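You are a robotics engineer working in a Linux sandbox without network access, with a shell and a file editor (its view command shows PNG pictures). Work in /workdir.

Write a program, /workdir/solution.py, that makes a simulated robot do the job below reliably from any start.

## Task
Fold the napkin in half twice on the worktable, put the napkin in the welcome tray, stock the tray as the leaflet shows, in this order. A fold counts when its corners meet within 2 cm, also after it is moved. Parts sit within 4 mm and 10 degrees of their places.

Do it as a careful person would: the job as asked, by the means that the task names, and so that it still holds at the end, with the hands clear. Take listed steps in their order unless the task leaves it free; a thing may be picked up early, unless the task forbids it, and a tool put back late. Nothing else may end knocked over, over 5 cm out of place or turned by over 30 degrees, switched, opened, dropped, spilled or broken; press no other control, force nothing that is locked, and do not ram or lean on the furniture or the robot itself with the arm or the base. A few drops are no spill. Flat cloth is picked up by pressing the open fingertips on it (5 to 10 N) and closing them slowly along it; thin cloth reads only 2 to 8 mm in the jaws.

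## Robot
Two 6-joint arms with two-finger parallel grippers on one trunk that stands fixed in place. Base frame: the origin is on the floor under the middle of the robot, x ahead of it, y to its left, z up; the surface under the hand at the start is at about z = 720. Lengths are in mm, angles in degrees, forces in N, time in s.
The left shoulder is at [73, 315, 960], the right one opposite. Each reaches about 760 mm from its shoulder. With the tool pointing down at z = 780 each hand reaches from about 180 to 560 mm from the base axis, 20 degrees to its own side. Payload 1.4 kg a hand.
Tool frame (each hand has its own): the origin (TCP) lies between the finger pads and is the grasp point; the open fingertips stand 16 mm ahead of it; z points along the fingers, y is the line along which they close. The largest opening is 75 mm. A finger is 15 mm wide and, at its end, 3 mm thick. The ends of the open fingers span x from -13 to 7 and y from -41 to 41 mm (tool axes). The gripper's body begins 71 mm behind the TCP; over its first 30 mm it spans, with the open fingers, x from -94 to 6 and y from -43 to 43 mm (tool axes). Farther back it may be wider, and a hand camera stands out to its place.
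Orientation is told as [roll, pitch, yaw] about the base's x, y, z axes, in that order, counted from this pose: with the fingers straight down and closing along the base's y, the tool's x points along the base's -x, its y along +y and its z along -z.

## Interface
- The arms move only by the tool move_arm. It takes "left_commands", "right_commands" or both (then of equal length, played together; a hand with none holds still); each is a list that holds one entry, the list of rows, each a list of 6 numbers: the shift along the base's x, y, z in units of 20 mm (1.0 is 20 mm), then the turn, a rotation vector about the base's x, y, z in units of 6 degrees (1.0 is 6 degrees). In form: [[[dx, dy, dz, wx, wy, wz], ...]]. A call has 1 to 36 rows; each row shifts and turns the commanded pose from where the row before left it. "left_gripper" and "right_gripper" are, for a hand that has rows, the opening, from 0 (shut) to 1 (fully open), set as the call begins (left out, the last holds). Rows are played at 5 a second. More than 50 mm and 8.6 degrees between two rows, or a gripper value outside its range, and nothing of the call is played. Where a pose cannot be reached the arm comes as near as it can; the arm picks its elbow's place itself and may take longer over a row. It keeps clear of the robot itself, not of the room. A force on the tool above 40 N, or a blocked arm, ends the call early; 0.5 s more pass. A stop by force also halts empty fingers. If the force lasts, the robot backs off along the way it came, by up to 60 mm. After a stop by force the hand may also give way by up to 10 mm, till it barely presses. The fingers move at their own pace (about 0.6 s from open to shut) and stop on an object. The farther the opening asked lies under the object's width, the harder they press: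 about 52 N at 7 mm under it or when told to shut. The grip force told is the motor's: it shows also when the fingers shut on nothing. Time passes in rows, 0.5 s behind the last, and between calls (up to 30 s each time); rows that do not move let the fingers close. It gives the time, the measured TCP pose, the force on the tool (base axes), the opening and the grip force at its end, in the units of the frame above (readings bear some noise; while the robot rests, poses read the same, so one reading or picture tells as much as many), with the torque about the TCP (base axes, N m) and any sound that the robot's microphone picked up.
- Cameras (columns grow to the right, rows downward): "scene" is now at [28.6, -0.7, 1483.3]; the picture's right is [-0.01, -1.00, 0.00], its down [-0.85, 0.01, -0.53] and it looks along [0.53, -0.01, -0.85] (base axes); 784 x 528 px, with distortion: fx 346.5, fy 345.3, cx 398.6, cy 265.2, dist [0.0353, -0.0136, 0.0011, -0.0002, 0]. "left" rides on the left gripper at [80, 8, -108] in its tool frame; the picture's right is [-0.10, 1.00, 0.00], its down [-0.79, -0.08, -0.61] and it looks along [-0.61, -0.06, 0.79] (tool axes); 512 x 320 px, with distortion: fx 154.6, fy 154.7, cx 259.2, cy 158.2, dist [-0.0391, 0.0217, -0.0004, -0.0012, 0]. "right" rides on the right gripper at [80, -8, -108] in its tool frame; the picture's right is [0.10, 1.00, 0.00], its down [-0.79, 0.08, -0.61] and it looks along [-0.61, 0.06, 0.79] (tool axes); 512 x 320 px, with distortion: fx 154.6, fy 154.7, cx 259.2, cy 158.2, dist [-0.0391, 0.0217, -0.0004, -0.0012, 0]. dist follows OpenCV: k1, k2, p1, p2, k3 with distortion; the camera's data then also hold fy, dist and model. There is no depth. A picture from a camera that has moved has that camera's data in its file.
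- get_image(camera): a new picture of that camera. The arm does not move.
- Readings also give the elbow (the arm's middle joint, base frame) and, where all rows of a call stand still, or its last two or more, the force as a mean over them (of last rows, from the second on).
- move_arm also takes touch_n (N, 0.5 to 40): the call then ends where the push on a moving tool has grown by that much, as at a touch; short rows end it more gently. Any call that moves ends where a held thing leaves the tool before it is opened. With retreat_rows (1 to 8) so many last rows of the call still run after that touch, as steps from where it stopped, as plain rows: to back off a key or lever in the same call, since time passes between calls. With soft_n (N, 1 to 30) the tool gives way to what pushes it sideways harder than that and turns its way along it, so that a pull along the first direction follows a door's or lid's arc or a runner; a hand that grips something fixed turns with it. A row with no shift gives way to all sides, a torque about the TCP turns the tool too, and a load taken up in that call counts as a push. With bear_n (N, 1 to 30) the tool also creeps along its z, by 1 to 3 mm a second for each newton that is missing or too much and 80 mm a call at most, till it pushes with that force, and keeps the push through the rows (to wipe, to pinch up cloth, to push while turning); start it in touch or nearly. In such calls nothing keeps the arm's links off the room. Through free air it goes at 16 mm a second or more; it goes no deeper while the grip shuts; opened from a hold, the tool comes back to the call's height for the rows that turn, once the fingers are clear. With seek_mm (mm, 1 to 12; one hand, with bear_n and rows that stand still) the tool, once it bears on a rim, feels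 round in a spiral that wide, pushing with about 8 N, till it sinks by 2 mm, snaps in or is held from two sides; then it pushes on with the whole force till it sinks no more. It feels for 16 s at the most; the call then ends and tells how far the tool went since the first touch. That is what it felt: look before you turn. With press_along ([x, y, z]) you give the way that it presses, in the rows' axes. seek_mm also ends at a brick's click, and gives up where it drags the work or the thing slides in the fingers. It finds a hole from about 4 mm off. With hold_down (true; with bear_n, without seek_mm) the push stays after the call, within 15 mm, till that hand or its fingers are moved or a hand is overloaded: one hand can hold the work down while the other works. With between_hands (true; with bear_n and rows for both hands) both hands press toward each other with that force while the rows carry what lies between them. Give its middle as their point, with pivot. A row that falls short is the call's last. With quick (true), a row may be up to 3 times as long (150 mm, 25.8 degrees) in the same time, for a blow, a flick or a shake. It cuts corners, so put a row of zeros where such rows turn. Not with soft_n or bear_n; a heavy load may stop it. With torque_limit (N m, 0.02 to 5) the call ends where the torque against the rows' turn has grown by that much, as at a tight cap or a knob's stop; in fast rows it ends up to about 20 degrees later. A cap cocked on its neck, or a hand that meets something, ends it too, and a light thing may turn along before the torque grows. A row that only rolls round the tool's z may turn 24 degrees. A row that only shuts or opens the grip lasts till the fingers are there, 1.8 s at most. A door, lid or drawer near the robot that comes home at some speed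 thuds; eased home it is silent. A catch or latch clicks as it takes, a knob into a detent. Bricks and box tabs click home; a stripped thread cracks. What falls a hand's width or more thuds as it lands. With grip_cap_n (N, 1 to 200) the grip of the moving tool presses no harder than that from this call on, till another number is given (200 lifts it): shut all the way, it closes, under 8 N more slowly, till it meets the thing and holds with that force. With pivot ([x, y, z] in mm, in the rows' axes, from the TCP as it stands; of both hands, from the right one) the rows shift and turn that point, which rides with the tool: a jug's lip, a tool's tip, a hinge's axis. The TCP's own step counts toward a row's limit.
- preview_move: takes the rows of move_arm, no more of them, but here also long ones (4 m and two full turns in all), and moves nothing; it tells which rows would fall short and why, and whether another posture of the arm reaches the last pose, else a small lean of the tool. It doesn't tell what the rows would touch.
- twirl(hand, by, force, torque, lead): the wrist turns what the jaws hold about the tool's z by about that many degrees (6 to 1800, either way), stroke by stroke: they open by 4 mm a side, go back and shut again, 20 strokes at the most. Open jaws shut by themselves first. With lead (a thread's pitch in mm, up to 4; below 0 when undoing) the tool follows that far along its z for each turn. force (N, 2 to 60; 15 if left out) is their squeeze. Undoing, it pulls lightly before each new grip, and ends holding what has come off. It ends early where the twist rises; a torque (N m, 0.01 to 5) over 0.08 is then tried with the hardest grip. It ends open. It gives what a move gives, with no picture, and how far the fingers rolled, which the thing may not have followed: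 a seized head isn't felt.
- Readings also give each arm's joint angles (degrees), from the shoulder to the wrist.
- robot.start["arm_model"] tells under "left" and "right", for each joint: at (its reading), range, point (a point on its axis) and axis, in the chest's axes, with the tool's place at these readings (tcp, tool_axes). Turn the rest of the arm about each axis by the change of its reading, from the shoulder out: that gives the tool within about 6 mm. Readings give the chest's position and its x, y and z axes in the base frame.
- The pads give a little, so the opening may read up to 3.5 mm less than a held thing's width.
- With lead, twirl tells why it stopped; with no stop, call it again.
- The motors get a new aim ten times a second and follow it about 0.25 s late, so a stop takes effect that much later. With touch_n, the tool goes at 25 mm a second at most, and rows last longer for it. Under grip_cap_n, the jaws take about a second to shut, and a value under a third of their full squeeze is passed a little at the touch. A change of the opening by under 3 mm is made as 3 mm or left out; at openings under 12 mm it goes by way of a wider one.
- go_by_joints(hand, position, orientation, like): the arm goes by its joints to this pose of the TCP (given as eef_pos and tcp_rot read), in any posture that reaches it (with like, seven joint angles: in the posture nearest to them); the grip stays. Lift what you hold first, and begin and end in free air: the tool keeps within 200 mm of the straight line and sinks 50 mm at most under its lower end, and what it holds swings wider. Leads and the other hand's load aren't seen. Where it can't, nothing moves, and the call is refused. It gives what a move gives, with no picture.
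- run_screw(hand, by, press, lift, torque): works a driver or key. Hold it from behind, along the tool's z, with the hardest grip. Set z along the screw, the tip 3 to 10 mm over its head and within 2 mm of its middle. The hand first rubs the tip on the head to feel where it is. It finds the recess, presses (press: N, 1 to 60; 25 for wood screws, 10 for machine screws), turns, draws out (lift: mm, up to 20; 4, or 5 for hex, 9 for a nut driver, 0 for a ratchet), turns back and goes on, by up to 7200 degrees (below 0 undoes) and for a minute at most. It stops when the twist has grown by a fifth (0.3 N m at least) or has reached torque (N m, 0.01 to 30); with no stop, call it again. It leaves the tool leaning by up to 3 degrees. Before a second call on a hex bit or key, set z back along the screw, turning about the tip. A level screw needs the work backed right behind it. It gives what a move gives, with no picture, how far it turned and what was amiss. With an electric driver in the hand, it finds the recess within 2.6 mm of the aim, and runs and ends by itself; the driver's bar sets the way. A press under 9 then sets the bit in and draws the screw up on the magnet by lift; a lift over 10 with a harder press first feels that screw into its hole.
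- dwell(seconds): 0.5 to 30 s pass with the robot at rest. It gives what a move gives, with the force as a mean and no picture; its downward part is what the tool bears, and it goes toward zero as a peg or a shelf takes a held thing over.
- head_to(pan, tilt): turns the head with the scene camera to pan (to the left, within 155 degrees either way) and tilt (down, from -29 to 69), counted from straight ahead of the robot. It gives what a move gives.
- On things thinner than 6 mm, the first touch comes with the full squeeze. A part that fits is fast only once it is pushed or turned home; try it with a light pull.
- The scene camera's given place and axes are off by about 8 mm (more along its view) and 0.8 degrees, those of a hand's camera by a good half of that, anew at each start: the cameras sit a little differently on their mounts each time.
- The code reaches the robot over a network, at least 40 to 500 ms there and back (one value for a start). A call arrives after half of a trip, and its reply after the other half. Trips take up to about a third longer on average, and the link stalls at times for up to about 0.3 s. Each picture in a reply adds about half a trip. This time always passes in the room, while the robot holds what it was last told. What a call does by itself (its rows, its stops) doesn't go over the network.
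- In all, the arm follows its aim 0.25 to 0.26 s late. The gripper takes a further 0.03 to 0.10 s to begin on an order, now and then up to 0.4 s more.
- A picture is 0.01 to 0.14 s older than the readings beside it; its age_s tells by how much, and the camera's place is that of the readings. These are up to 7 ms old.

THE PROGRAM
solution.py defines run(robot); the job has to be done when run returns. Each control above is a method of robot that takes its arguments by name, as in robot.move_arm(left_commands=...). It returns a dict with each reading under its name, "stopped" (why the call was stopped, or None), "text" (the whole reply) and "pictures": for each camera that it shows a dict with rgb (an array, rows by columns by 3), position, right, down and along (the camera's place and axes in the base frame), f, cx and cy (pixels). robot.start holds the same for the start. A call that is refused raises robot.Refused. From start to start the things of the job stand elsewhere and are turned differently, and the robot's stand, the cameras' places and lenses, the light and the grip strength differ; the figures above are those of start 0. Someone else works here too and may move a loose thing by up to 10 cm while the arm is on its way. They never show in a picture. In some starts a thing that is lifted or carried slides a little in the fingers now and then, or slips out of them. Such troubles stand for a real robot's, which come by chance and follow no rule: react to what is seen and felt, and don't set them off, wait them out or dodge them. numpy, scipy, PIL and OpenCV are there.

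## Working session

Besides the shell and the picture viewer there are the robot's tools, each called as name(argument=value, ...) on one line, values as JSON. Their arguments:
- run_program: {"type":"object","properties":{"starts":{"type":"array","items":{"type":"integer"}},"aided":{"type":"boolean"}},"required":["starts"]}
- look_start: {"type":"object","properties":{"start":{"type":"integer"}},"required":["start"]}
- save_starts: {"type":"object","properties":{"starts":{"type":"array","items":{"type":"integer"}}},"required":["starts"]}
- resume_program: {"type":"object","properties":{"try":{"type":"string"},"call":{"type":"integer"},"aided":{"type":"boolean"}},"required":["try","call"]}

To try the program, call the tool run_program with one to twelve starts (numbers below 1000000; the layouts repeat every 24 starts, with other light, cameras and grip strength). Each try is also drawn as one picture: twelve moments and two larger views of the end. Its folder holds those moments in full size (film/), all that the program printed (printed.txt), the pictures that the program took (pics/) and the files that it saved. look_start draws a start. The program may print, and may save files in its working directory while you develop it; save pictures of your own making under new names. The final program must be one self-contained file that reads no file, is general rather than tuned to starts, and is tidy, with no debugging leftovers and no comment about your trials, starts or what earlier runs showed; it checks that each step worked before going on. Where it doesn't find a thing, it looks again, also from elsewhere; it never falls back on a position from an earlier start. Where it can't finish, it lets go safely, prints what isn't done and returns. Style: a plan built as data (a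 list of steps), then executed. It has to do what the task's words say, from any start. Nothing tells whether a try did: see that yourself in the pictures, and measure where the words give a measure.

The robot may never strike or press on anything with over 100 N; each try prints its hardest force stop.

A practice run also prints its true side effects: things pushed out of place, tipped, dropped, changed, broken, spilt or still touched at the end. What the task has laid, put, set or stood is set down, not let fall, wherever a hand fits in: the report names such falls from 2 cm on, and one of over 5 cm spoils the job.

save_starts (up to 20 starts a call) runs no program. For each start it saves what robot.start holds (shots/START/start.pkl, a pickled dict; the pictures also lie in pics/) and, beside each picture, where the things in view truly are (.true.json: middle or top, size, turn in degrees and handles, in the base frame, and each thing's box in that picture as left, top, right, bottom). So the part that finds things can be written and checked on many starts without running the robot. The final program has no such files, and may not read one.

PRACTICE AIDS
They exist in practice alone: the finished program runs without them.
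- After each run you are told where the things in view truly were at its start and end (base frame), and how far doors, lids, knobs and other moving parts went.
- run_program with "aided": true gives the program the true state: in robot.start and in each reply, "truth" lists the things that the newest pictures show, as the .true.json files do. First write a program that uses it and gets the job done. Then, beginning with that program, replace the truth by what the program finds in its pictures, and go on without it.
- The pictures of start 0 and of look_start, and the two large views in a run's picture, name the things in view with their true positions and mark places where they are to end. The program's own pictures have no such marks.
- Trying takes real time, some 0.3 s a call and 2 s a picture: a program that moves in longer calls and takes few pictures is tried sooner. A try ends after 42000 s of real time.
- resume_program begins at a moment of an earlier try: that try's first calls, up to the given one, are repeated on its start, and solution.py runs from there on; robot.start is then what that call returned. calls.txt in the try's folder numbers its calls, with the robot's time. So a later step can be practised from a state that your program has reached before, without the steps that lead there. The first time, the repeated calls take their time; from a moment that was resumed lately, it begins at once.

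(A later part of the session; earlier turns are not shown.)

run_program(starts=[960,962,967,969,972,974,976,980,987,991,992,1006], aided=true)

```text
start 960: the program ran to its end; ended at 864 s after 368 calls; force stops 0; side effects: none; picture: runs/095_start960/film.png
truly, at the start (base frame, mm): napkin middle [457.0, 40.0, 742.0], its own corners [[462.0, 38.0, 720.0], [503.0, -40.0, 725.0], [401.0, 6.0, 721.0], [464.0, 132.0, 721.0]], 20% lying open; worktable top [660.0, -5.0, 720.0], turned -90.0 degrees; welcome tray top [536.0, -276.0, 726.0], turned 166.0 degrees; welcome tray middle [521.0, -337.0, 734.0], turned 166.0 degrees; schnapps flask middle [333.0, 363.0, 790.0], turned -149.0 degrees; cranberry jam jar middle [661.0, 262.0, 740.0], turned -86.0 degrees; apricot jam jar middle [267.0, 301.0, 740.0], turned 87.0 degrees; little honey jar middle [602.0, 360.0, 753.0], turned -122.0 degrees; pewter cup middle [539.0, 404.0, 751.0], turned 52.0 degrees; pewter cup middle [424.0, 365.0, 751.0], turned -92.0 degrees; souvenir cow bell middle [422.0, 285.0, 757.0], turned -92.0 degrees; wooden heart middle [410.0, 481.0, 730.0], turned 179.0 degrees; pantry board middle [463.0, 324.0, 724.0], turned -92.0 degrees
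truly, at the end (base frame, mm): napkin middle [416.0, 49.0, 722.0], its own corners [[552.0, 199.0, 721.0], [536.0, -79.0, 721.0], [278.0, -91.0, 733.0], [271.0, 185.0, 730.0]], 91% lying open; worktable top [660.0, -5.0, 720.0], turned -90.0 degrees; welcome tray top [536.0, -276.0, 726.0], turned 166.0 degrees; welcome tray middle [521.0, -337.0, 734.0], turned 166.0 degrees; schnapps flask middle [333.0, 363.0, 790.0], turned -149.0 degrees; cranberry jam jar middle [661.0, 262.0, 740.0], turned -86.0 degrees; apricot jam jar middle [267.0, 301.0, 740.0], turned 87.0 degrees; little honey jar middle [602.0, 360.0, 753.0], turned -122.0 degrees; pewter cup middle [539.0, 404.0, 751.0], turned 52.0 degrees; pewter cup middle [424.0, 365.0, 751.0], turned -92.0 degrees; souvenir cow bell middle [422.0, 285.0, 757.0], turned -92.0 degrees; wooden heart middle [410.0, 481.0, 730.0], turned 179.0 degrees; pantry board middle [463.0, 324.0, 724.0], turned -92.0 degrees

start 962: the program ran to its end; ended at 954 s after 392 calls; force stops 0; side effects: none; picture: runs/095_start962/film.png
truly, at the start (base frame, mm): napkin middle [507.0, 90.0, 742.0], its own corners [[512.0, 88.0, 720.0], [553.0, 10.0, 725.0], [451.0, 56.0, 721.0], [514.0, 182.0, 721.0]], 20% lying open; worktable top [710.0, 45.0, 720.0], turned -90.0 degrees; welcome tray top [589.0, -256.0, 726.0], turned 158.0 degrees; welcome tray middle [565.0, -314.0, 734.0], turned 158.0 degrees; schnapps flask middle [622.0, 447.0, 790.0], turned -78.0 degrees; cranberry jam jar middle [638.0, 369.0, 753.0], turned -78.0 degrees; apricot jam jar middle [387.0, 305.0, 753.0], turned -1.0 degrees; little honey jar middle [565.0, 354.0, 753.0], turned -78.0 degrees; pewter cup middle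 [501.0, 464.0, 751.0], turned 85.0 degrees; pewter cup middle [429.0, 436.0, 751.0], turned -13.0 degrees; souvenir cow bell middle [446.0, 292.0, 757.0], turned 97.0 degrees; wooden heart middle [394.0, 359.0, 759.0], turned -172.0 degrees; pantry board middle [522.0, 386.0, 724.0], turned -78.0 degrees
truly, at the end (base frame, mm): napkin middle [462.0, -6.0, 724.0], its own corners [[389.0, 59.0, 724.0], [398.0, 65.0, 721.0], [406.0, 76.0, 721.0], [395.0, 65.0, 726.0]], 27% lying open; worktable top [710.0, 45.0, 720.0], turned -90.0 degrees; welcome tray top [589.0, -256.0, 726.0], turned 158.0 degrees; welcome tray middle [565.0, -314.0, 734.0], turned 158.0 degrees; schnapps flask middle [622.0, 447.0, 790.0], turned -78.0 degrees; cranberry jam jar middle [638.0, 369.0, 753.0], turned -78.0 degrees; apricot jam jar middle [387.0, 305.0, 753.0], turned -1.0 degrees; little honey jar middle [565.0, 354.0, 753.0], turned -78.0 degrees; pewter cup middle [501.0, 464.0, 751.0], turned 85.0 degrees; pewter cup middle [429.0, 436.0, 751.0], turned -13.0 degrees; souvenir cow bell middle [444.0, 296.0, 757.0], turned 95.0 degrees; welcome tray leaflet middle [830.0, 137.0, 853.0], turned -84.0 degrees; pantry board middle [522.0, 386.0, 724.0], turned -78.0 degrees

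start 967: the program ran to its end; ended at 951 s after 375 calls; force stops 1, the hardest at 44 N; side effects: none; picture: runs/095_start967/film.png
truly, at the start (base frame, mm): napkin middle [507.0, -110.0, 742.0], its own corners [[512.0, -112.0, 720.0], [553.0, -190.0, 725.0], [451.0, -144.0, 721.0], [514.0, -18.0, 721.0]], 20% lying open; worktable top [710.0, -155.0, 720.0], turned -90.0 degrees; welcome tray top [506.0, -583.0, 726.0], turned -81.0 degrees; welcome tray middle [568.0, -573.0, 734.0], turned -81.0 degrees; schnapps flask middle [639.0, 242.0, 790.0], turned -35.0 degrees; cranberry jam jar middle [654.0, 165.0, 753.0], turned 92.0 degrees; apricot jam jar middle [378.0, 53.0, 740.0], turned 176.0 degrees; little honey jar middle [547.0, 137.0, 753.0], turned -92.0 degrees; pewter cup middle [408.0, 206.0, 751.0], turned 5.0 degrees; pewter cup middle [549.0, 315.0, 736.0], turned 173.0 degrees; souvenir cow bell middle [472.0, 140.0, 757.0], turned -92.0 degrees; wooden heart middle [413.0, 261.0, 759.0], turned 108.0 degrees; pantry board middle [513.0, 178.0, 724.0], turned -92.0 degrees
truly, at the end (base frame, mm): napkin middle [459.0, -104.0, 723.0], its own corners [[589.0, -265.0, 721.0], [566.0, -8.0, 721.0], [329.0, 37.0, 733.0], [307.0, -224.0, 725.0]], 90% lying open; worktable top [710.0, -155.0, 720.0], turned -90.0 degrees; welcome tray top [447.0, -474.0, 726.0], turned -83.0 degrees; welcome tray middle [510.0, -466.0, 734.0], turned -83.0 degrees; schnapps flask middle [639.0, 242.0, 790.0], turned -35.0 degrees; cranberry jam jar middle [654.0, 165.0, 753.0], turned 92.0 degrees; little honey jar middle [547.0, 137.0, 753.0], turned -92.0 degrees; pewter cup middle [408.0, 206.0, 751.0], turned 5.0 degrees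; pewter cup middle [549.0, 315.0, 736.0], turned 173.0 degrees; souvenir cow bell middle [472.0, 140.0, 757.0], turned -92.0 degrees; wooden heart middle [413.0, 261.0, 759.0], turned 108.0 degrees; pantry board middle [513.0, 178.0, 724.0], turned -92.0 degrees

start 969: the program ran to its end; ended at 1040 s after 462 calls; force stops 0; side effects: none; picture: runs/095_start969/film.png
truly, at the start (base frame, mm): napkin middle [507.0, -110.0, 742.0], its own corners [[512.0, -112.0, 720.0], [553.0, -190.0, 725.0], [451.0, -144.0, 721.0], [514.0, -18.0, 721.0]], 20% lying open; worktable top [710.0, -155.0, 720.0], turned -90.0 degrees; welcome tray top [520.0, -568.0, 726.0], turned -16.0 degrees; welcome tray middle [537.0, -507.0, 734.0], turned -16.0 degrees; schnapps flask middle [644.0, 270.0, 790.0], turned 3.0 degrees; cranberry jam jar middle [699.0, 158.0, 740.0], turned 92.0 degrees; apricot jam jar middle [399.0, 180.0, 753.0], turned -168.0 degrees; little honey jar middle [541.0, 152.0, 753.0], turned -90.0 degrees; pewter cup middle [548.0, 261.0, 751.0], turned -29.0 degrees; pewter cup middle [380.0, 58.0, 736.0], turned 178.0 degrees; souvenir cow bell middle [466.0, 153.0, 757.0], turned -90.0 degrees; wooden heart middle [369.0, 243.0, 759.0], turned 150.0 degrees; pantry board middle [507.0, 193.0, 724.0], turned -90.0 degrees
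truly, at the end (base frame, mm): napkin middle [487.0, -80.0, 722.0], its own corners [[631.0, 44.0, 721.0], [343.0, 54.0, 721.0], [346.0, -148.0, 722.0], [634.0, -156.0, 722.0]], 79% lying open; worktable top [710.0, -155.0, 720.0], turned -90.0 degrees; welcome tray middle [503.0, -499.0, 734.0], turned -17.0 degrees; schnapps flask middle [644.0, 270.0, 790.0], turned 3.0 degrees; cranberry jam jar middle [699.0, 158.0, 740.0], turned 92.0 degrees; apricot jam jar middle [399.0, 180.0, 753.0], turned -168.0 degrees; little honey jar middle [541.0, 152.0, 753.0], turned -90.0 degrees; pewter cup middle [548.0, 261.0, 751.0], turned -29.0 degrees; pewter cup middle [384.0, 320.0, 742.0], turned 130.0 degrees; souvenir cow bell middle [466.0, 153.0, 757.0], turned -90.0 degrees; wooden heart middle [369.0, 243.0, 759.0], turned 150.0 degrees; pantry board middle [507.0, 193.0, 724.0], turned -90.0 degrees; welcome tray leaflet middle [876.0, -94.0, 853.0], turned -108.0 degrees

start 972: the program ran to its end; ended at 1007 s after 428 calls; force stops 0; side effects: none; picture: runs/095_start972/film.png
truly, at the start (base frame, mm): napkin middle [507.0, 90.0, 742.0], its own corners [[512.0, 88.0, 720.0], [553.0, 10.0, 725.0], [451.0, 56.0, 721.0], [514.0, 182.0, 721.0]], 20% lying open; worktable top [710.0, 45.0, 720.0], turned -90.0 degrees; welcome tray top [476.0, -158.0, 726.0], turned -173.0 degrees; welcome tray middle [484.0, -220.0, 734.0], turned -173.0 degrees; schnapps flask middle [739.0, 458.0, 740.0], turned -86.0 degrees; cranberry jam jar middle [662.0, 263.0, 740.0], turned 9.0 degrees; apricot jam jar middle [397.0, 311.0, 753.0], turned 63.0 degrees; little honey jar middle [552.0, 342.0, 753.0], turned -86.0 degrees; pewter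 cup middle [659.0, 370.0, 751.0], turned 114.0 degrees; pewter cup middle [460.0, 437.0, 751.0], turned -21.0 degrees; souvenir cow bell middle [478.0, 337.0, 757.0], turned -86.0 degrees; wooden heart middle [587.0, 460.0, 759.0], turned -92.0 degrees; pantry board middle [515.0, 380.0, 724.0], turned -86.0 degrees
truly, at the end (base frame, mm): napkin middle [460.0, 46.0, 724.0], its own corners [[398.0, 124.0, 721.0], [409.0, 126.0, 722.0], [404.0, 128.0, 728.0], [400.0, 122.0, 726.0]], 26% lying open; worktable top [710.0, 45.0, 720.0], turned -90.0 degrees; welcome tray top [477.0, -186.0, 726.0], turned -173.0 degrees; welcome tray middle [485.0, -249.0, 734.0], turned -173.0 degrees; schnapps flask middle [739.0, 458.0, 740.0], turned -86.0 degrees; cranberry jam jar middle [418.0, 550.0, 740.0], turned 1.0 degrees; apricot jam jar middle [397.0, 311.0, 753.0], turned 63.0 degrees; little honey jar middle [552.0, 342.0, 753.0], turned -86.0 degrees; pewter cup middle [659.0, 370.0, 751.0], turned 114.0 degrees; pewter cup middle [460.0, 437.0, 751.0], turned -21.0 degrees; souvenir cow bell middle [478.0, 337.0, 757.0], turned -86.0 degrees; wooden heart middle [587.0, 460.0, 759.0], turned -92.0 degrees; pantry board middle [515.0, 380.0, 724.0], turned -86.0 degrees

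start 974: the program ran to its end; ended at 1010 s after 453 calls; force stops 0; side effects: none; picture: runs/095_start974/film.png
truly, at the start (base frame, mm): napkin middle [407.0, 90.0, 742.0], its own corners [[412.0, 88.0, 720.0], [453.0, 10.0, 725.0], [351.0, 56.0, 721.0], [414.0, 182.0, 721.0]], 20% lying open; worktable top [610.0, 45.0, 720.0], turned -90.0 degrees; welcome tray top [616.0, -349.0, 726.0], turned 78.0 degrees; welcome tray middle [554.0, -336.0, 734.0], turned 78.0 degrees; schnapps flask middle [561.0, 532.0, 740.0], turned -4.0 degrees; cranberry jam jar middle [539.0, 293.0, 753.0], turned -7.0 degrees; apricot jam jar middle [273.0, 306.0, 753.0], turned 5.0 degrees; little honey jar middle [439.0, 336.0, 753.0], turned -92.0 degrees; pewter cup middle [518.0, 502.0, 736.0], turned 0.0 degrees; pewter cup middle [367.0, 419.0, 751.0], turned -92.0 degrees; souvenir cow bell middle [265.0, 375.0, 757.0], turned -2.0 degrees; wooden heart middle [297.0, 422.0, 759.0], turned -92.0 degrees; pantry board middle [405.0, 378.0, 724.0], turned -92.0 degrees
truly, at the end (base frame, mm): napkin middle [403.0, -2.0, 722.0], its own corners [[508.0, -162.0, 721.0], [528.0, 135.0, 721.0], [267.0, 156.0, 731.0], [248.0, -132.0, 721.0]], 92% lying open; worktable top [610.0, 45.0, 720.0], turned -90.0 degrees; welcome tray top [616.0, -349.0, 726.0], turned 78.0 degrees; welcome tray middle [554.0, -336.0, 734.0], turned 78.0 degrees; cranberry jam jar middle [539.0, 293.0, 753.0], turned -7.0 degrees; apricot jam jar middle [273.0, 306.0, 753.0], turned 5.0 degrees; little honey jar middle [439.0, 336.0, 753.0], turned -92.0 degrees; pewter cup middle [367.0, 419.0, 751.0], turned -92.0 degrees; souvenir cow bell middle [265.0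, 375.0, 757.0], turned -2.0 degrees; wooden heart middle [297.0, 422.0, 759.0], turned -92.0 degrees; pantry board middle [405.0, 378.0, 724.0], turned -92.0 degrees; welcome tray leaflet middle [758.0, 45.0, 853.0], turned -84.0 degrees
truly, parts that move: entrance door lever turns from 0 (shut) to 35 (open) degrees: -0 at the start, -0 to -0 on the way, -0 at the end

start 976: the program ran to its end; ended at 931 s after 379 calls; force stops 2, the hardest at 125 N; side effects: none; picture: runs/095_start976/film.png
truly, at the start (base frame, mm): napkin middle [407.0, 40.0, 742.0], its own corners [[412.0, 38.0, 720.0], [453.0, -40.0, 725.0], [351.0, 6.0, 721.0], [414.0, 132.0, 721.0]], 20% lying open; worktable top [610.0, -5.0, 720.0], turned -90.0 degrees; welcome tray top [545.0, -390.0, 726.0], turned 104.0 degrees; welcome tray middle [483.0, -405.0, 734.0], turned 104.0 degrees; schnapps flask middle [539.0, 496.0, 740.0], turned 2.0 degrees; cranberry jam jar middle [551.0, 266.0, 753.0], turned 166.0 degrees; apricot jam jar middle [261.0, 265.0, 753.0], turned -21.0 degrees; little honey jar middle [445.0, 290.0, 753.0], turned -90.0 degrees; pewter cup middle [278.0, 411.0, 751.0], turned 143.0 degrees; pewter cup middle [370.0, 370.0, 751.0], turned -90.0 degrees; souvenir cow bell middle [370.0, 290.0, 757.0], turned -90.0 degrees; wooden heart middle [267.0, 329.0, 759.0], turned -140.0 degrees; pantry board middle [410.0, 330.0, 724.0], turned -90.0 degrees; welcome tray leaflet middle [719.0, 55.0, 853.0], turned -87.0 degrees
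truly, at the end (base frame, mm): napkin middle [495.0, 49.0, 730.0], its own corners [[512.0, 11.0, 734.0], [440.0, -24.0, 744.0], [554.0, -84.0, 736.0], [540.0, 37.0, 732.0]], 32% lying open; worktable top [610.0, -5.0, 720.0], turned -90.0 degrees; welcome tray top [557.0, -498.0, 726.0], turned 90.0 degrees; welcome tray middle [494.0, -498.0, 734.0], turned 90.0 degrees; cranberry jam jar middle [551.0, 266.0, 753.0], turned 166.0 degrees; apricot jam jar middle [261.0, 265.0, 753.0], turned -21.0 degrees; little honey jar middle [445.0, 290.0, 753.0], turned -90.0 degrees; pewter cup middle [370.0, 370.0, 751.0], turned -90.0 degrees; souvenir cow bell middle [370.0, 290.0, 757.0], turned -90.0 degrees; wooden heart middle [267.0, 329.0, 759.0], turned -140.0 degrees; welcome tray leaflet middle [725.0, 55.0, 853.0], turned -88.0 degrees; pantry board middle [410.0, 330.0, 724.0], turned -90.0 degrees
truly, parts that move: yellow avalanche beacon mode dial turns from 0 (shut) to 120 (open) degrees: 0 at the start, 0 to 0 on the way, 0 at the end; entrance door lever turns from 0 (shut) to 35 (open) degrees: -0 at the start, -0 to -0 on the way, -0 at the end

start 980: the program ran to its end; ended at 988 s after 427 calls; force stops 0; side effects: none; picture: runs/095_start980/film.png
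truly, at the start (base frame, mm): napkin middle [507.0, -110.0, 742.0], its own corners [[512.0, -112.0, 720.0], [553.0, -190.0, 725.0], [451.0, -144.0, 721.0], [514.0, -18.0, 721.0]], 20% lying open; worktable top [710.0, -155.0, 720.0], turned -90.0 degrees; welcome tray top [565.0, -354.0, 726.0], turned 177.0 degrees; welcome tray middle [562.0, -417.0, 734.0], turned 177.0 degrees; schnapps flask middle [637.0, 217.0, 790.0], turned -96.0 degrees; cranberry jam jar middle [645.0, 45.0, 740.0], turned 170.0 degrees; apricot jam jar middle [401.0, 195.0, 753.0], turned -173.0 degrees; little honey jar middle [554.0, 145.0, 753.0], turned -96.0 degrees; pewter cup middle [561.0, 312.0, 736.0], turned -4.0 degrees; pewter cup middle [487.0, 232.0, 751.0], turned -96.0 degrees; souvenir cow bell middle [479.0, 153.0, 757.0], turned -96.0 degrees; wooden heart middle [435.0, 268.0, 759.0], turned -135.0 degrees; pantry board middle [523.0, 189.0, 724.0], turned -96.0 degrees
truly, at the end (base frame, mm): napkin middle [489.0, -95.0, 722.0], its own corners [[629.0, 50.0, 721.0], [636.0, -223.0, 726.0], [348.0, -248.0, 729.0], [343.0, 48.0, 721.0]], 97% lying open; worktable top [710.0, -155.0, 720.0], turned -90.0 degrees; welcome tray middle [450.0, -499.0, 734.0], turned 177.0 degrees; schnapps flask middle [637.0, 217.0, 790.0], turned -96.0 degrees; cranberry jam jar middle [432.0, 367.0, 740.0], turned 1.0 degrees; apricot jam jar middle [401.0, 195.0, 753.0], turned -173.0 degrees; little honey jar middle [554.0, 145.0, 753.0], turned -96.0 degrees; pewter cup middle [561.0, 312.0, 736.0], turned -4.0 degrees; pewter cup middle [487.0, 233.0, 751.0], turned -96.0 degrees; souvenir cow bell middle [479.0, 153.0, 757.0], turned -96.0 degrees; wooden heart middle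 [435.0, 268.0, 759.0], turned -135.0 degrees; pantry board middle [523.0, 189.0, 724.0], turned -96.0 degrees; welcome tray leaflet middle [844.0, -68.0, 853.0], turned -82.0 degrees

start 987: the program ran to its end; ended at 1227 s after 489 calls; force stops 0; side effects: none; picture: runs/095_start987/film.png
truly, at the start (base frame, mm): napkin middle [457.0, 40.0, 742.0], its own corners [[462.0, 38.0, 720.0], [503.0, -40.0, 725.0], [401.0, 6.0, 721.0], [464.0, 132.0, 721.0]], 20% lying open; worktable top [660.0, -5.0, 720.0], turned -90.0 degrees; welcome tray top [536.0, -342.0, 726.0], turned 124.0 degrees; welcome tray middle [484.0, -378.0, 734.0], turned 124.0 degrees; schnapps flask middle [494.0, 492.0, 740.0], turned -1.0 degrees; cranberry jam jar middle [652.0, 255.0, 740.0], turned 93.0 degrees; apricot jam jar middle [351.0, 200.0, 740.0], turned 1.0 degrees; little honey jar middle [495.0, 290.0, 753.0], turned -90.0 degrees; pewter cup middle [495.0, 370.0, 751.0], turned -90.0 degrees; pewter cup middle [367.0, 412.0, 751.0], turned 123.0 degrees; souvenir cow bell middle [420.0, 290.0, 757.0], turned -90.0 degrees; wooden heart middle [280.0, 363.0, 730.0], turned 129.0 degrees; pantry board middle [460.0, 330.0, 724.0], turned -90.0 degrees
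truly, at the end (base frame, mm): napkin middle [563.0, -321.0, 744.0], its own corners [[567.0, -317.0, 727.0], [608.0, -397.0, 728.0], [494.0, -370.0, 727.0], [566.0, -238.0, 727.0]], 20% lying open; worktable top [660.0, -5.0, 720.0], turned -90.0 degrees; welcome tray top [536.0, -342.0, 726.0], turned 124.0 degrees; welcome tray middle [484.0, -378.0, 734.0], turned 124.0 degrees; schnapps flask middle [410.0, -530.0, 787.0], turned 130.0 degrees; cranberry jam jar middle [379.0, -484.0, 750.0], turned -100.0 degrees; apricot jam jar middle [348.0, -436.0, 750.0], turned 115.0 degrees; little honey jar middle [318.0, -393.0, 750.0], turned 115.0 degrees; pewter cup middle [467.0, -490.0, 748.0], turned 152.0 degrees; pewter cup middle [374.0, -355.0, 748.0], turned -22.0 degrees; souvenir cow bell middle [433.0, -445.0, 754.0], turned 123.0 degrees; wooden heart middle [405.0, -399.0, 756.0], turned 124.0 degrees

start 991: the program ran to its end; ended at 1101 s after 516 calls; force stops 0; side effects: none; picture: runs/095_start991/film.png
truly, at the start (base frame, mm): napkin middle [507.0, -110.0, 742.0], its own corners [[512.0, -112.0, 720.0], [553.0, -190.0, 725.0], [451.0, -144.0, 721.0], [514.0, -18.0, 721.0]], 20% lying open; worktable top [710.0, -155.0, 720.0], turned -90.0 degrees; welcome tray top [506.0, -583.0, 726.0], turned -81.0 degrees; welcome tray middle [568.0, -573.0, 734.0], turned -81.0 degrees; schnapps flask middle [639.0, 242.0, 790.0], turned -35.0 degrees; cranberry jam jar middle [654.0, 165.0, 753.0], turned 92.0 degrees; apricot jam jar middle [378.0, 53.0, 740.0], turned 176.0 degrees; little honey jar middle [547.0, 137.0, 753.0], turned -92.0 degrees; pewter cup middle [408.0, 206.0, 751.0], turned 5.0 degrees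; pewter cup middle [549.0, 315.0, 736.0], turned 173.0 degrees; souvenir cow bell middle [472.0, 140.0, 757.0], turned -92.0 degrees; wooden heart middle [413.0, 261.0, 759.0], turned 108.0 degrees; pantry board middle [513.0, 178.0, 724.0], turned -92.0 degrees
truly, at the end (base frame, mm): napkin middle [477.0, -570.0, 744.0], its own corners [[500.0, -520.0, 727.0], [558.0, -561.0, 727.0], [457.0, -599.0, 727.0], [449.0, -522.0, 727.0]], 20% lying open; worktable top [710.0, -155.0, 720.0], turned -90.0 degrees; welcome tray top [499.0, -567.0, 726.0], turned -79.0 degrees; welcome tray middle [561.0, -554.0, 734.0], turned -79.0 degrees; schnapps flask middle [687.0, -444.0, 787.0], turned -104.0 degrees; cranberry jam jar middle [700.0, -497.0, 750.0], turned 70.0 degrees; apricot jam jar middle [711.0, -551.0, 750.0], turned 13.0 degrees; little honey jar middle [722.0, -604.0, 750.0], turned -105.0 degrees; pewter cup middle [655.0, -620.0, 748.0], turned -90.0 degrees; pewter cup middle [623.0, -457.0, 748.0], turned 74.0 degrees; souvenir cow bell middle [632.0, -511.0, 754.0], turned 101.0 degrees; wooden heart middle [645.0, -566.0, 756.0], turned 102.0 degrees

start 992: the program ran to its end; ended at 1095 s after 537 calls; force stops 0; side effects: none; picture: runs/095_start992/film.png
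truly, at the start (base frame, mm): napkin middle [457.0, -110.0, 742.0], its own corners [[462.0, -112.0, 720.0], [503.0, -190.0, 725.0], [401.0, -144.0, 721.0], [464.0, -18.0, 721.0]], 20% lying open; worktable top [660.0, -155.0, 720.0], turned -90.0 degrees; welcome tray top [424.0, -521.0, 726.0], turned -109.0 degrees; welcome tray middle [484.0, -542.0, 734.0], turned -109.0 degrees; schnapps flask middle [545.0, 251.0, 790.0], turned -126.0 degrees; cranberry jam jar middle [601.0, 118.0, 753.0], turned 89.0 degrees; apricot jam jar middle [313.0, 124.0, 753.0], turned -146.0 degrees; little honey jar middle [595.0, 184.0, 753.0], turned -83.0 degrees; pewter cup middle [263.0, 209.0, 736.0], turned -89.0 degrees; pewter cup middle [462.0, 259.0, 751.0], turned -26.0 degrees; souvenir cow bell middle [420.0, 140.0, 757.0], turned -90.0 degrees; wooden heart middle [370.0, 313.0, 730.0], turned 179.0 degrees; pantry board middle [460.0, 180.0, 724.0], turned -90.0 degrees
truly, at the end (base frame, mm): napkin middle [392.0, -487.0, 747.0], its own corners [[442.0, -459.0, 727.0], [465.0, -543.0, 732.0], [338.0, -531.0, 727.0], [379.0, -455.0, 728.0]], 20% lying open; worktable top [660.0, -155.0, 720.0], turned -90.0 degrees; welcome tray top [418.0, -502.0, 726.0], turned -108.0 degrees; welcome tray middle [479.0, -521.0, 734.0], turned -108.0 degrees; schnapps flask middle [641.0, -488.0, 787.0], turned 161.0 degrees; cranberry jam jar middle [625.0, -539.0, 750.0], turned 46.0 degrees; apricot jam jar middle [609.0, -591.0, 750.0], turned 144.0 degrees; little honey jar middle [592.0, -645.0, 750.0], turned -69.0 degrees; pewter cup middle [576.0, -468.0, 748.0], turned -69.0 degrees; pewter cup middle [528.0, -623.0, 748.0], turned 125.0 degrees; souvenir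 cow bell middle [562.0, -521.0, 754.0], turned -105.0 degrees; wooden heart middle [546.0, -572.0, 756.0], turned 71.0 degrees

start 1006: the program ran to its end; ended at 1106 s after 478 calls; force stops 0; side effects: none; picture: runs/095_start1006/film.png
truly, at the start (base frame, mm): napkin middle [507.0, -10.0, 742.0], its own corners [[512.0, -12.0, 720.0], [553.0, -90.0, 725.0], [451.0, -44.0, 721.0], [514.0, 82.0, 721.0]], 20% lying open; worktable top [710.0, -55.0, 720.0], turned -90.0 degrees; welcome tray top [488.0, -397.0, 726.0], turned -100.0 degrees; welcome tray middle [550.0, -408.0, 734.0], turned -100.0 degrees; schnapps flask middle [611.0, 434.0, 740.0], turned 1.0 degrees; cranberry jam jar middle [620.0, 240.0, 753.0], turned -90.0 degrees; apricot jam jar middle [388.0, 218.0, 753.0], turned -89.0 degrees; little honey jar middle [313.0, 330.0, 739.0], turned -91.0 degrees; pewter cup middle [545.0, 320.0, 751.0], turned -90.0 degrees; pewter cup middle [473.0, 347.0, 751.0], turned 90.0 degrees; souvenir cow bell middle [470.0, 240.0, 757.0], turned -90.0 degrees; wooden heart middle [412.0, 352.0, 759.0], turned 38.0 degrees; pantry board middle [510.0, 280.0, 724.0], turned -90.0 degrees
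truly, at the end (base frame, mm): napkin middle [435.0, -391.0, 745.0], its own corners [[455.0, -365.0, 726.0], [503.0, -445.0, 732.0], [383.0, -439.0, 727.0], [418.0, -335.0, 729.0]], 18% lying open; worktable top [710.0, -55.0, 720.0], turned -90.0 degrees; welcome tray top [457.0, -390.0, 726.0], turned -100.0 degrees; welcome tray middle [519.0, -401.0, 734.0], turned -100.0 degrees; schnapps flask middle [676.0, -345.0, 787.0], turned 40.0 degrees; cranberry jam jar middle [667.0, -398.0, 750.0], turned -130.0 degrees; apricot jam jar middle [658.0, -451.0, 750.0], turned -159.0 degrees; little honey jar middle [648.0, -506.0, 750.0], turned 97.0 degrees; pewter cup middle [610.0, -333.0, 748.0], turned -115.0 degrees; pewter cup middle [581.0, -494.0, 748.0], turned 161.0 degrees; souvenir cow bell middle [602.0, -388.0, 754.0], turned -98.0 degrees; wooden heart middle [592.0, -445.0, 756.0], turned -99.0 degrees
```

```bash
cd /workdir; ls -d */ | head -30; ls -d */095* 2>/dev/null | head -20; cat dev/nl.sh; df -h /workdir | tail -1
```

```text
dev/
pics/
runs/
shots/
start0/
runs/095_start1006
runs/095_start960
runs/095_start962
runs/095_start967
runs/095_start969
runs/095_start972
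runs/095_start974
runs/095_start976
runs/095_start980
runs/095_start987
runs/095_start991
runs/095_start992
#!/bin/bash
# compact napkin log
for r in "$@"; do echo == $r; grep -E "CLOTH|DID|TROUBLE|NAPKIN DONE|stopped|PICK|FAIL|Traceback" /workdir/runs/$r/log.txt | python3 -c "
import sys,re
last=None; out=[]
for l in sys.stdin:
    n=l.split()[0][1:]
    if 'CLOTH' in l:
        m=re.search(r'area (\S+) sides \[(.*?)\] blunt \[(.*?)\] (gaps \[.*?\])?',l)
        if not m: out.append(l.strip()[:60]); continue
        if m[4]==last and last: continue
        last=m[4]; a=float(m[1]); f=lambda s:','.join(s.replace('.',' ').split())
        out.append(f'{n}:{m[1][1:]}'+(f'({f(m[2])}|{f(m[3])})' if a>0.87 else '')); keep=f'({f(m[2])}|{f(m[3])})'
    elif 'DID' in l:
        w=l.split(); g=re.search(r'gaps \[(.*?)\] xy (\d+)',l); g=g and g[1].split(', ')
        out.append(f'{w[4].upper()}={w[5][0]}'+(keep+' g'+','.join(map(str,sorted(map(int,g))[:2] if w[4] in('fold_once','swivel') else [max(map(int,g))])) if w[4]!='spread' and g else '')+'\n   ')
    elif 'TROUBLE' in l: out.append('T:'+l.split('TROUBLE ')[1].split('[')[0][:44].strip())
    elif 'stopped' in l: out.append(n+':STOP'+(re.search(r'\d+ N',l) or [l[20:70]])[0])
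    elif 'PICK' in l: out.append('pick:'+l.split()[5])
    else: out.append(l.strip()[:100]+'\n')
print(' '.join(out))
"; done
/dev/vda        252G   17G   65G  21% /
```

```bash
cd /workdir/dev; ./nl.sh 095_start976 095_start967; grep -n -i "stopped" ../runs/095_start976/log.txt | cut -c1-400; ls ../runs/095_start976
```

```text
== 095_start976
16:.20 38:.85 54:.93(299,283,257,295|3,14,18,6) 70:.92(295,278,258,291|5,8,16,0) 90:.91(281,282,260,292|9,4,5,7) 106:.94(279,283,276,293|8,2,0,6) 119:.96(284,284,277,295|7,1,2,2) 135:.96(283,285,281,295|6,1,2,1) SPREAD=T
    174:.50 FOLD_ONCE=T(145,290,145,293|5,5,2,4) g2,3
    187:.49 SWIVEL=T(141,295,141,296|4,7,2,4) g4,5
    217:.26 FOLD_AGAIN=T(154,139,157,146|5,3,10,7) g9
    231:.26 PAT=T(155,138,156,146|6,3,10,7) g10
    247:.26 PUT_IN_TRAY=F(154,157,139,151|5,11,14,12) g29
    255:STOP125 N T:stopped in row 1 (right hand): the force on 260:.24 268:STOP108 N 278:.27 299:.33 320:.33 342:.27 362:.34
== 095_start967
29:.20 pick:apricot 68:.62 88:.78 109:.93(285,257,289,295|5,3,7,9) 125:.94(282,286,278,282|1,5,7,1) 141:.98(288,290,285,291|1,4,4,2) SPREAD=T
    182:.51 FOLD_ONCE=T(146,291,152,293|3,1,1,5) g4,8
    197:.50 SWIVEL=T(147,293,145,294|4,3,6,2) g3,8
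    230:.27 FOLD_AGAIN=F(165,144,152,152|11,1,3,5) g35
    252:.42 274:.43 294:.41 316:.46 335:.42 345:STOP44 N 357:.60
128:[255 571s 1895r]    stopped stopped in row 1 (right hand): the force on the tool passed its limit at 125 N (the readings are from after the stop); the commanded pose is now the measured one
130:[257 574s 1908r] TROUBLE stopped in row 1 (right hand): the force on the tool passed its limit at 125 N (the readings are from after the stop); the commanded pose is now the measured one ['pinch', 'press', 'move', 'follow']
135:[268 597s 2007r]    stopped stopped in row 1 (right hand): the force on the tool passed its limit at 108 N (the readings are from after the stop); the commanded pose is now the measured one
calls.txt
film
film.png
fold1_137.pkl
fold2_187.pkl
log.txt
pics
pics.pkl
printed.txt
solution.py
```

```bash
cd /workdir/dev; sed -n 112,140p ../runs/095_start976/log.txt | cut -c1-330; sed -n 246,270p ../runs/095_start976/calls.txt | cut -c1-260
```

```text
[231 509s 1651r] CLOTH area 0.26 sides [155. 138. 156. 146.] blunt [ 6.  3. 10.  7.] gaps [5, 4, 8, 8, 10, 7] xy 8 z [9, 7, 4, 8]
[231 509s 1651r] STRICT True 0
[231 509s 1651r] DID pat True gaps [5, 4, 8, 8, 10, 7] xy 8 z [9, 7, 4, 8]
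[231 509s 1651r] STRICT True 0
[231 509s 1651r] PLAN 5 [('r', array([447.,  -3., 720.]), 97, 0)]
[231 509s 1651r] NOTE ('drag', -76, 1.0, 20, -80)
[234 520s 1661r]   look right fit 0.63 innov [-3.   2.5 -2.6] [0.  0.4 0.4] resid [-0.1  0.1 -0. ] at [440.8  -0.7 809.5] [97.4  4.4 -3.9] mount [-10.1   3.4   7.8] 0.99
[239 532s 1730r]   grip right 23.8 5.2N nib [442.   -3.7 721.8] [96.3 -0.6  1.4] F [-3.   0.3 14.5]
[243 547s 1840r]   grip right 26.1 0.1N nib [ 575.9 -461.   735.9] [20.  21.7  4.5] F [-9.3  3.9  1.9]
[247 555s 1854r] OBSERVE cpu 2.0 tray [  1.4 -57.1] 0.2 [492.0, -498.0] 90.0
[247 555s 1854r] CLOTH area 0.26 sides [154. 157. 139. 151.] blunt [ 5. 11. 14. 12.] gaps [5, 14, 18, 29, 22, 25] xy 27 z [5, 7, 4, 17]
[247 555s 1854r] DID put_in_tray False gaps [5, 14, 18, 29, 22, 25] xy 27 z [5, 7, 4, 17]
[248 555s 1857r] OBSERVE cpu 1.1 tray [  1.4 -57.2] 0.2 [492.0, -498.0] 90.0
[248 555s 1857r] CLOTH area 0.26 sides [154. 158. 139. 151.] blunt [ 5. 11. 15. 11.] gaps [5, 14, 18, 29, 22, 25] xy 27 z [5, 7, 4, 17]
[248 555s 1858r] PLAN 5 [('r', array([ 547., -372.,  723.]), 0, 10)]
[250 563s 1864r]   look right fit 0.64 innov [ 5.6 -3.6 -0.7] [ 0.7 -0.5 -0.1] resid [ 0.  -0.1 -0. ] at [ 559.1 -372.4  808.5] [-0.2 10.7  1.2] mount [-10.1   3.4   7.8] 0.99
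[255 571s 1895r]    stopped stopped in row 1 (right hand): the force on the tool passed its limit at 125 N (the readings are from after the stop); the commanded pose is now the measured one
[256 572s 1902r]   grip right 34.0 0.1N nib [ 556.4 -364.5  724.3] [ 0.5 11.   0.7] F [1.4 1.5 1.7]
[257 574s 1908r] TROUBLE stopped in row 1 (right hand): the force on the tool passed its limit at 125 N (the readings are from after the stop); the commanded pose is now the measured one ['pinch', 'press', 'move', 'follow']
[260 580s 1915r] OBSERVE cpu 1.2 tray [  1.3 -57.1] 0.1 [492.0, -499.0] 90.0
[260 580s 1915r] CLOTH area 0.24 sides [146. 150. 124. 167.] blunt [25.  8.  8.  2.] gaps [4, 7, 19, 17, 23, 13] xy 22 z [8, 7, 2, 4]
[260 580s 1916r] PLAN 7 [('r', array([ 612., -413.,  723.]), 0, 25)]
[262 586s 1922r]   look right fit 0.68 innov [ 1.  -4.2  4.3] [0.4 0.1 0.6] resid [ 0.1 -0.7  0.5] at [ 614.  -413.7  816.9] [ 0.3 25.1 -0.3] mount [-10.1   3.4   7.8] 0.99
[268 597s 2007r]    stopped stopped in row 1 (right hand): the force on the tool passed its limit at 108 N (the readings are from after the stop); the commanded pose is now the measured one
[268 597s 2007r]   grip right 1.7 59.9N nib [ 641.4 -418.2  729.2] [ 0.6 30.7 -0.7] F [-3.4  0.   4.3]
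[269 598s 2019r]   grip right 1.7 59.7N nib [ 641.8 -418.4  730.1] [ 0.6 30.8 -0.7] F [-3.8  0.5  3.2]
[274 620s 2156r]   grip right 29.7 0.0N nib [544.4 -99.5 726.9] [-1.2 14.3  6.7] F [-5.7 -1.1  1.4]
[278 628s 2172r] OBSERVE cpu 1.2 tray [  0.5 -57.3] 0.1 [494.0, -498.0] 90.0
[278 628s 2172r] CLOTH area 0.27 sides [192. 134.  94. 247.] blunt [45.  6.  7.  7.] gaps [82, 80, 12, 42, 92, 74] xy 86 z [36, 12, 5, 26]
246 554.6 s move_arm
247 554.8 s get_image
248 557.2 s get_image
249 563.2 s move_arm
250 563.4 s get_image
251 565.8 s move_arm
252 567.1 s move_arm
253 568.5 s move_arm
254 569.8 s move_arm
255 570.7 s move_arm
256 572.0 s move_arm
257 573.9 s move_arm
258 575.6 s move_arm
259 579.5 s move_arm
260 579.8 s get_image
261 586.4 s move_arm
262 586.6 s get_image
263 589.0 s move_arm
264 590.3 s move_arm
265 591.6 s move_arm
266 593.0 s move_arm
267 595.3 s move_arm
268 596.9 s move_arm
269 598.5 s move_arm
270 600.6 s move_arm
```

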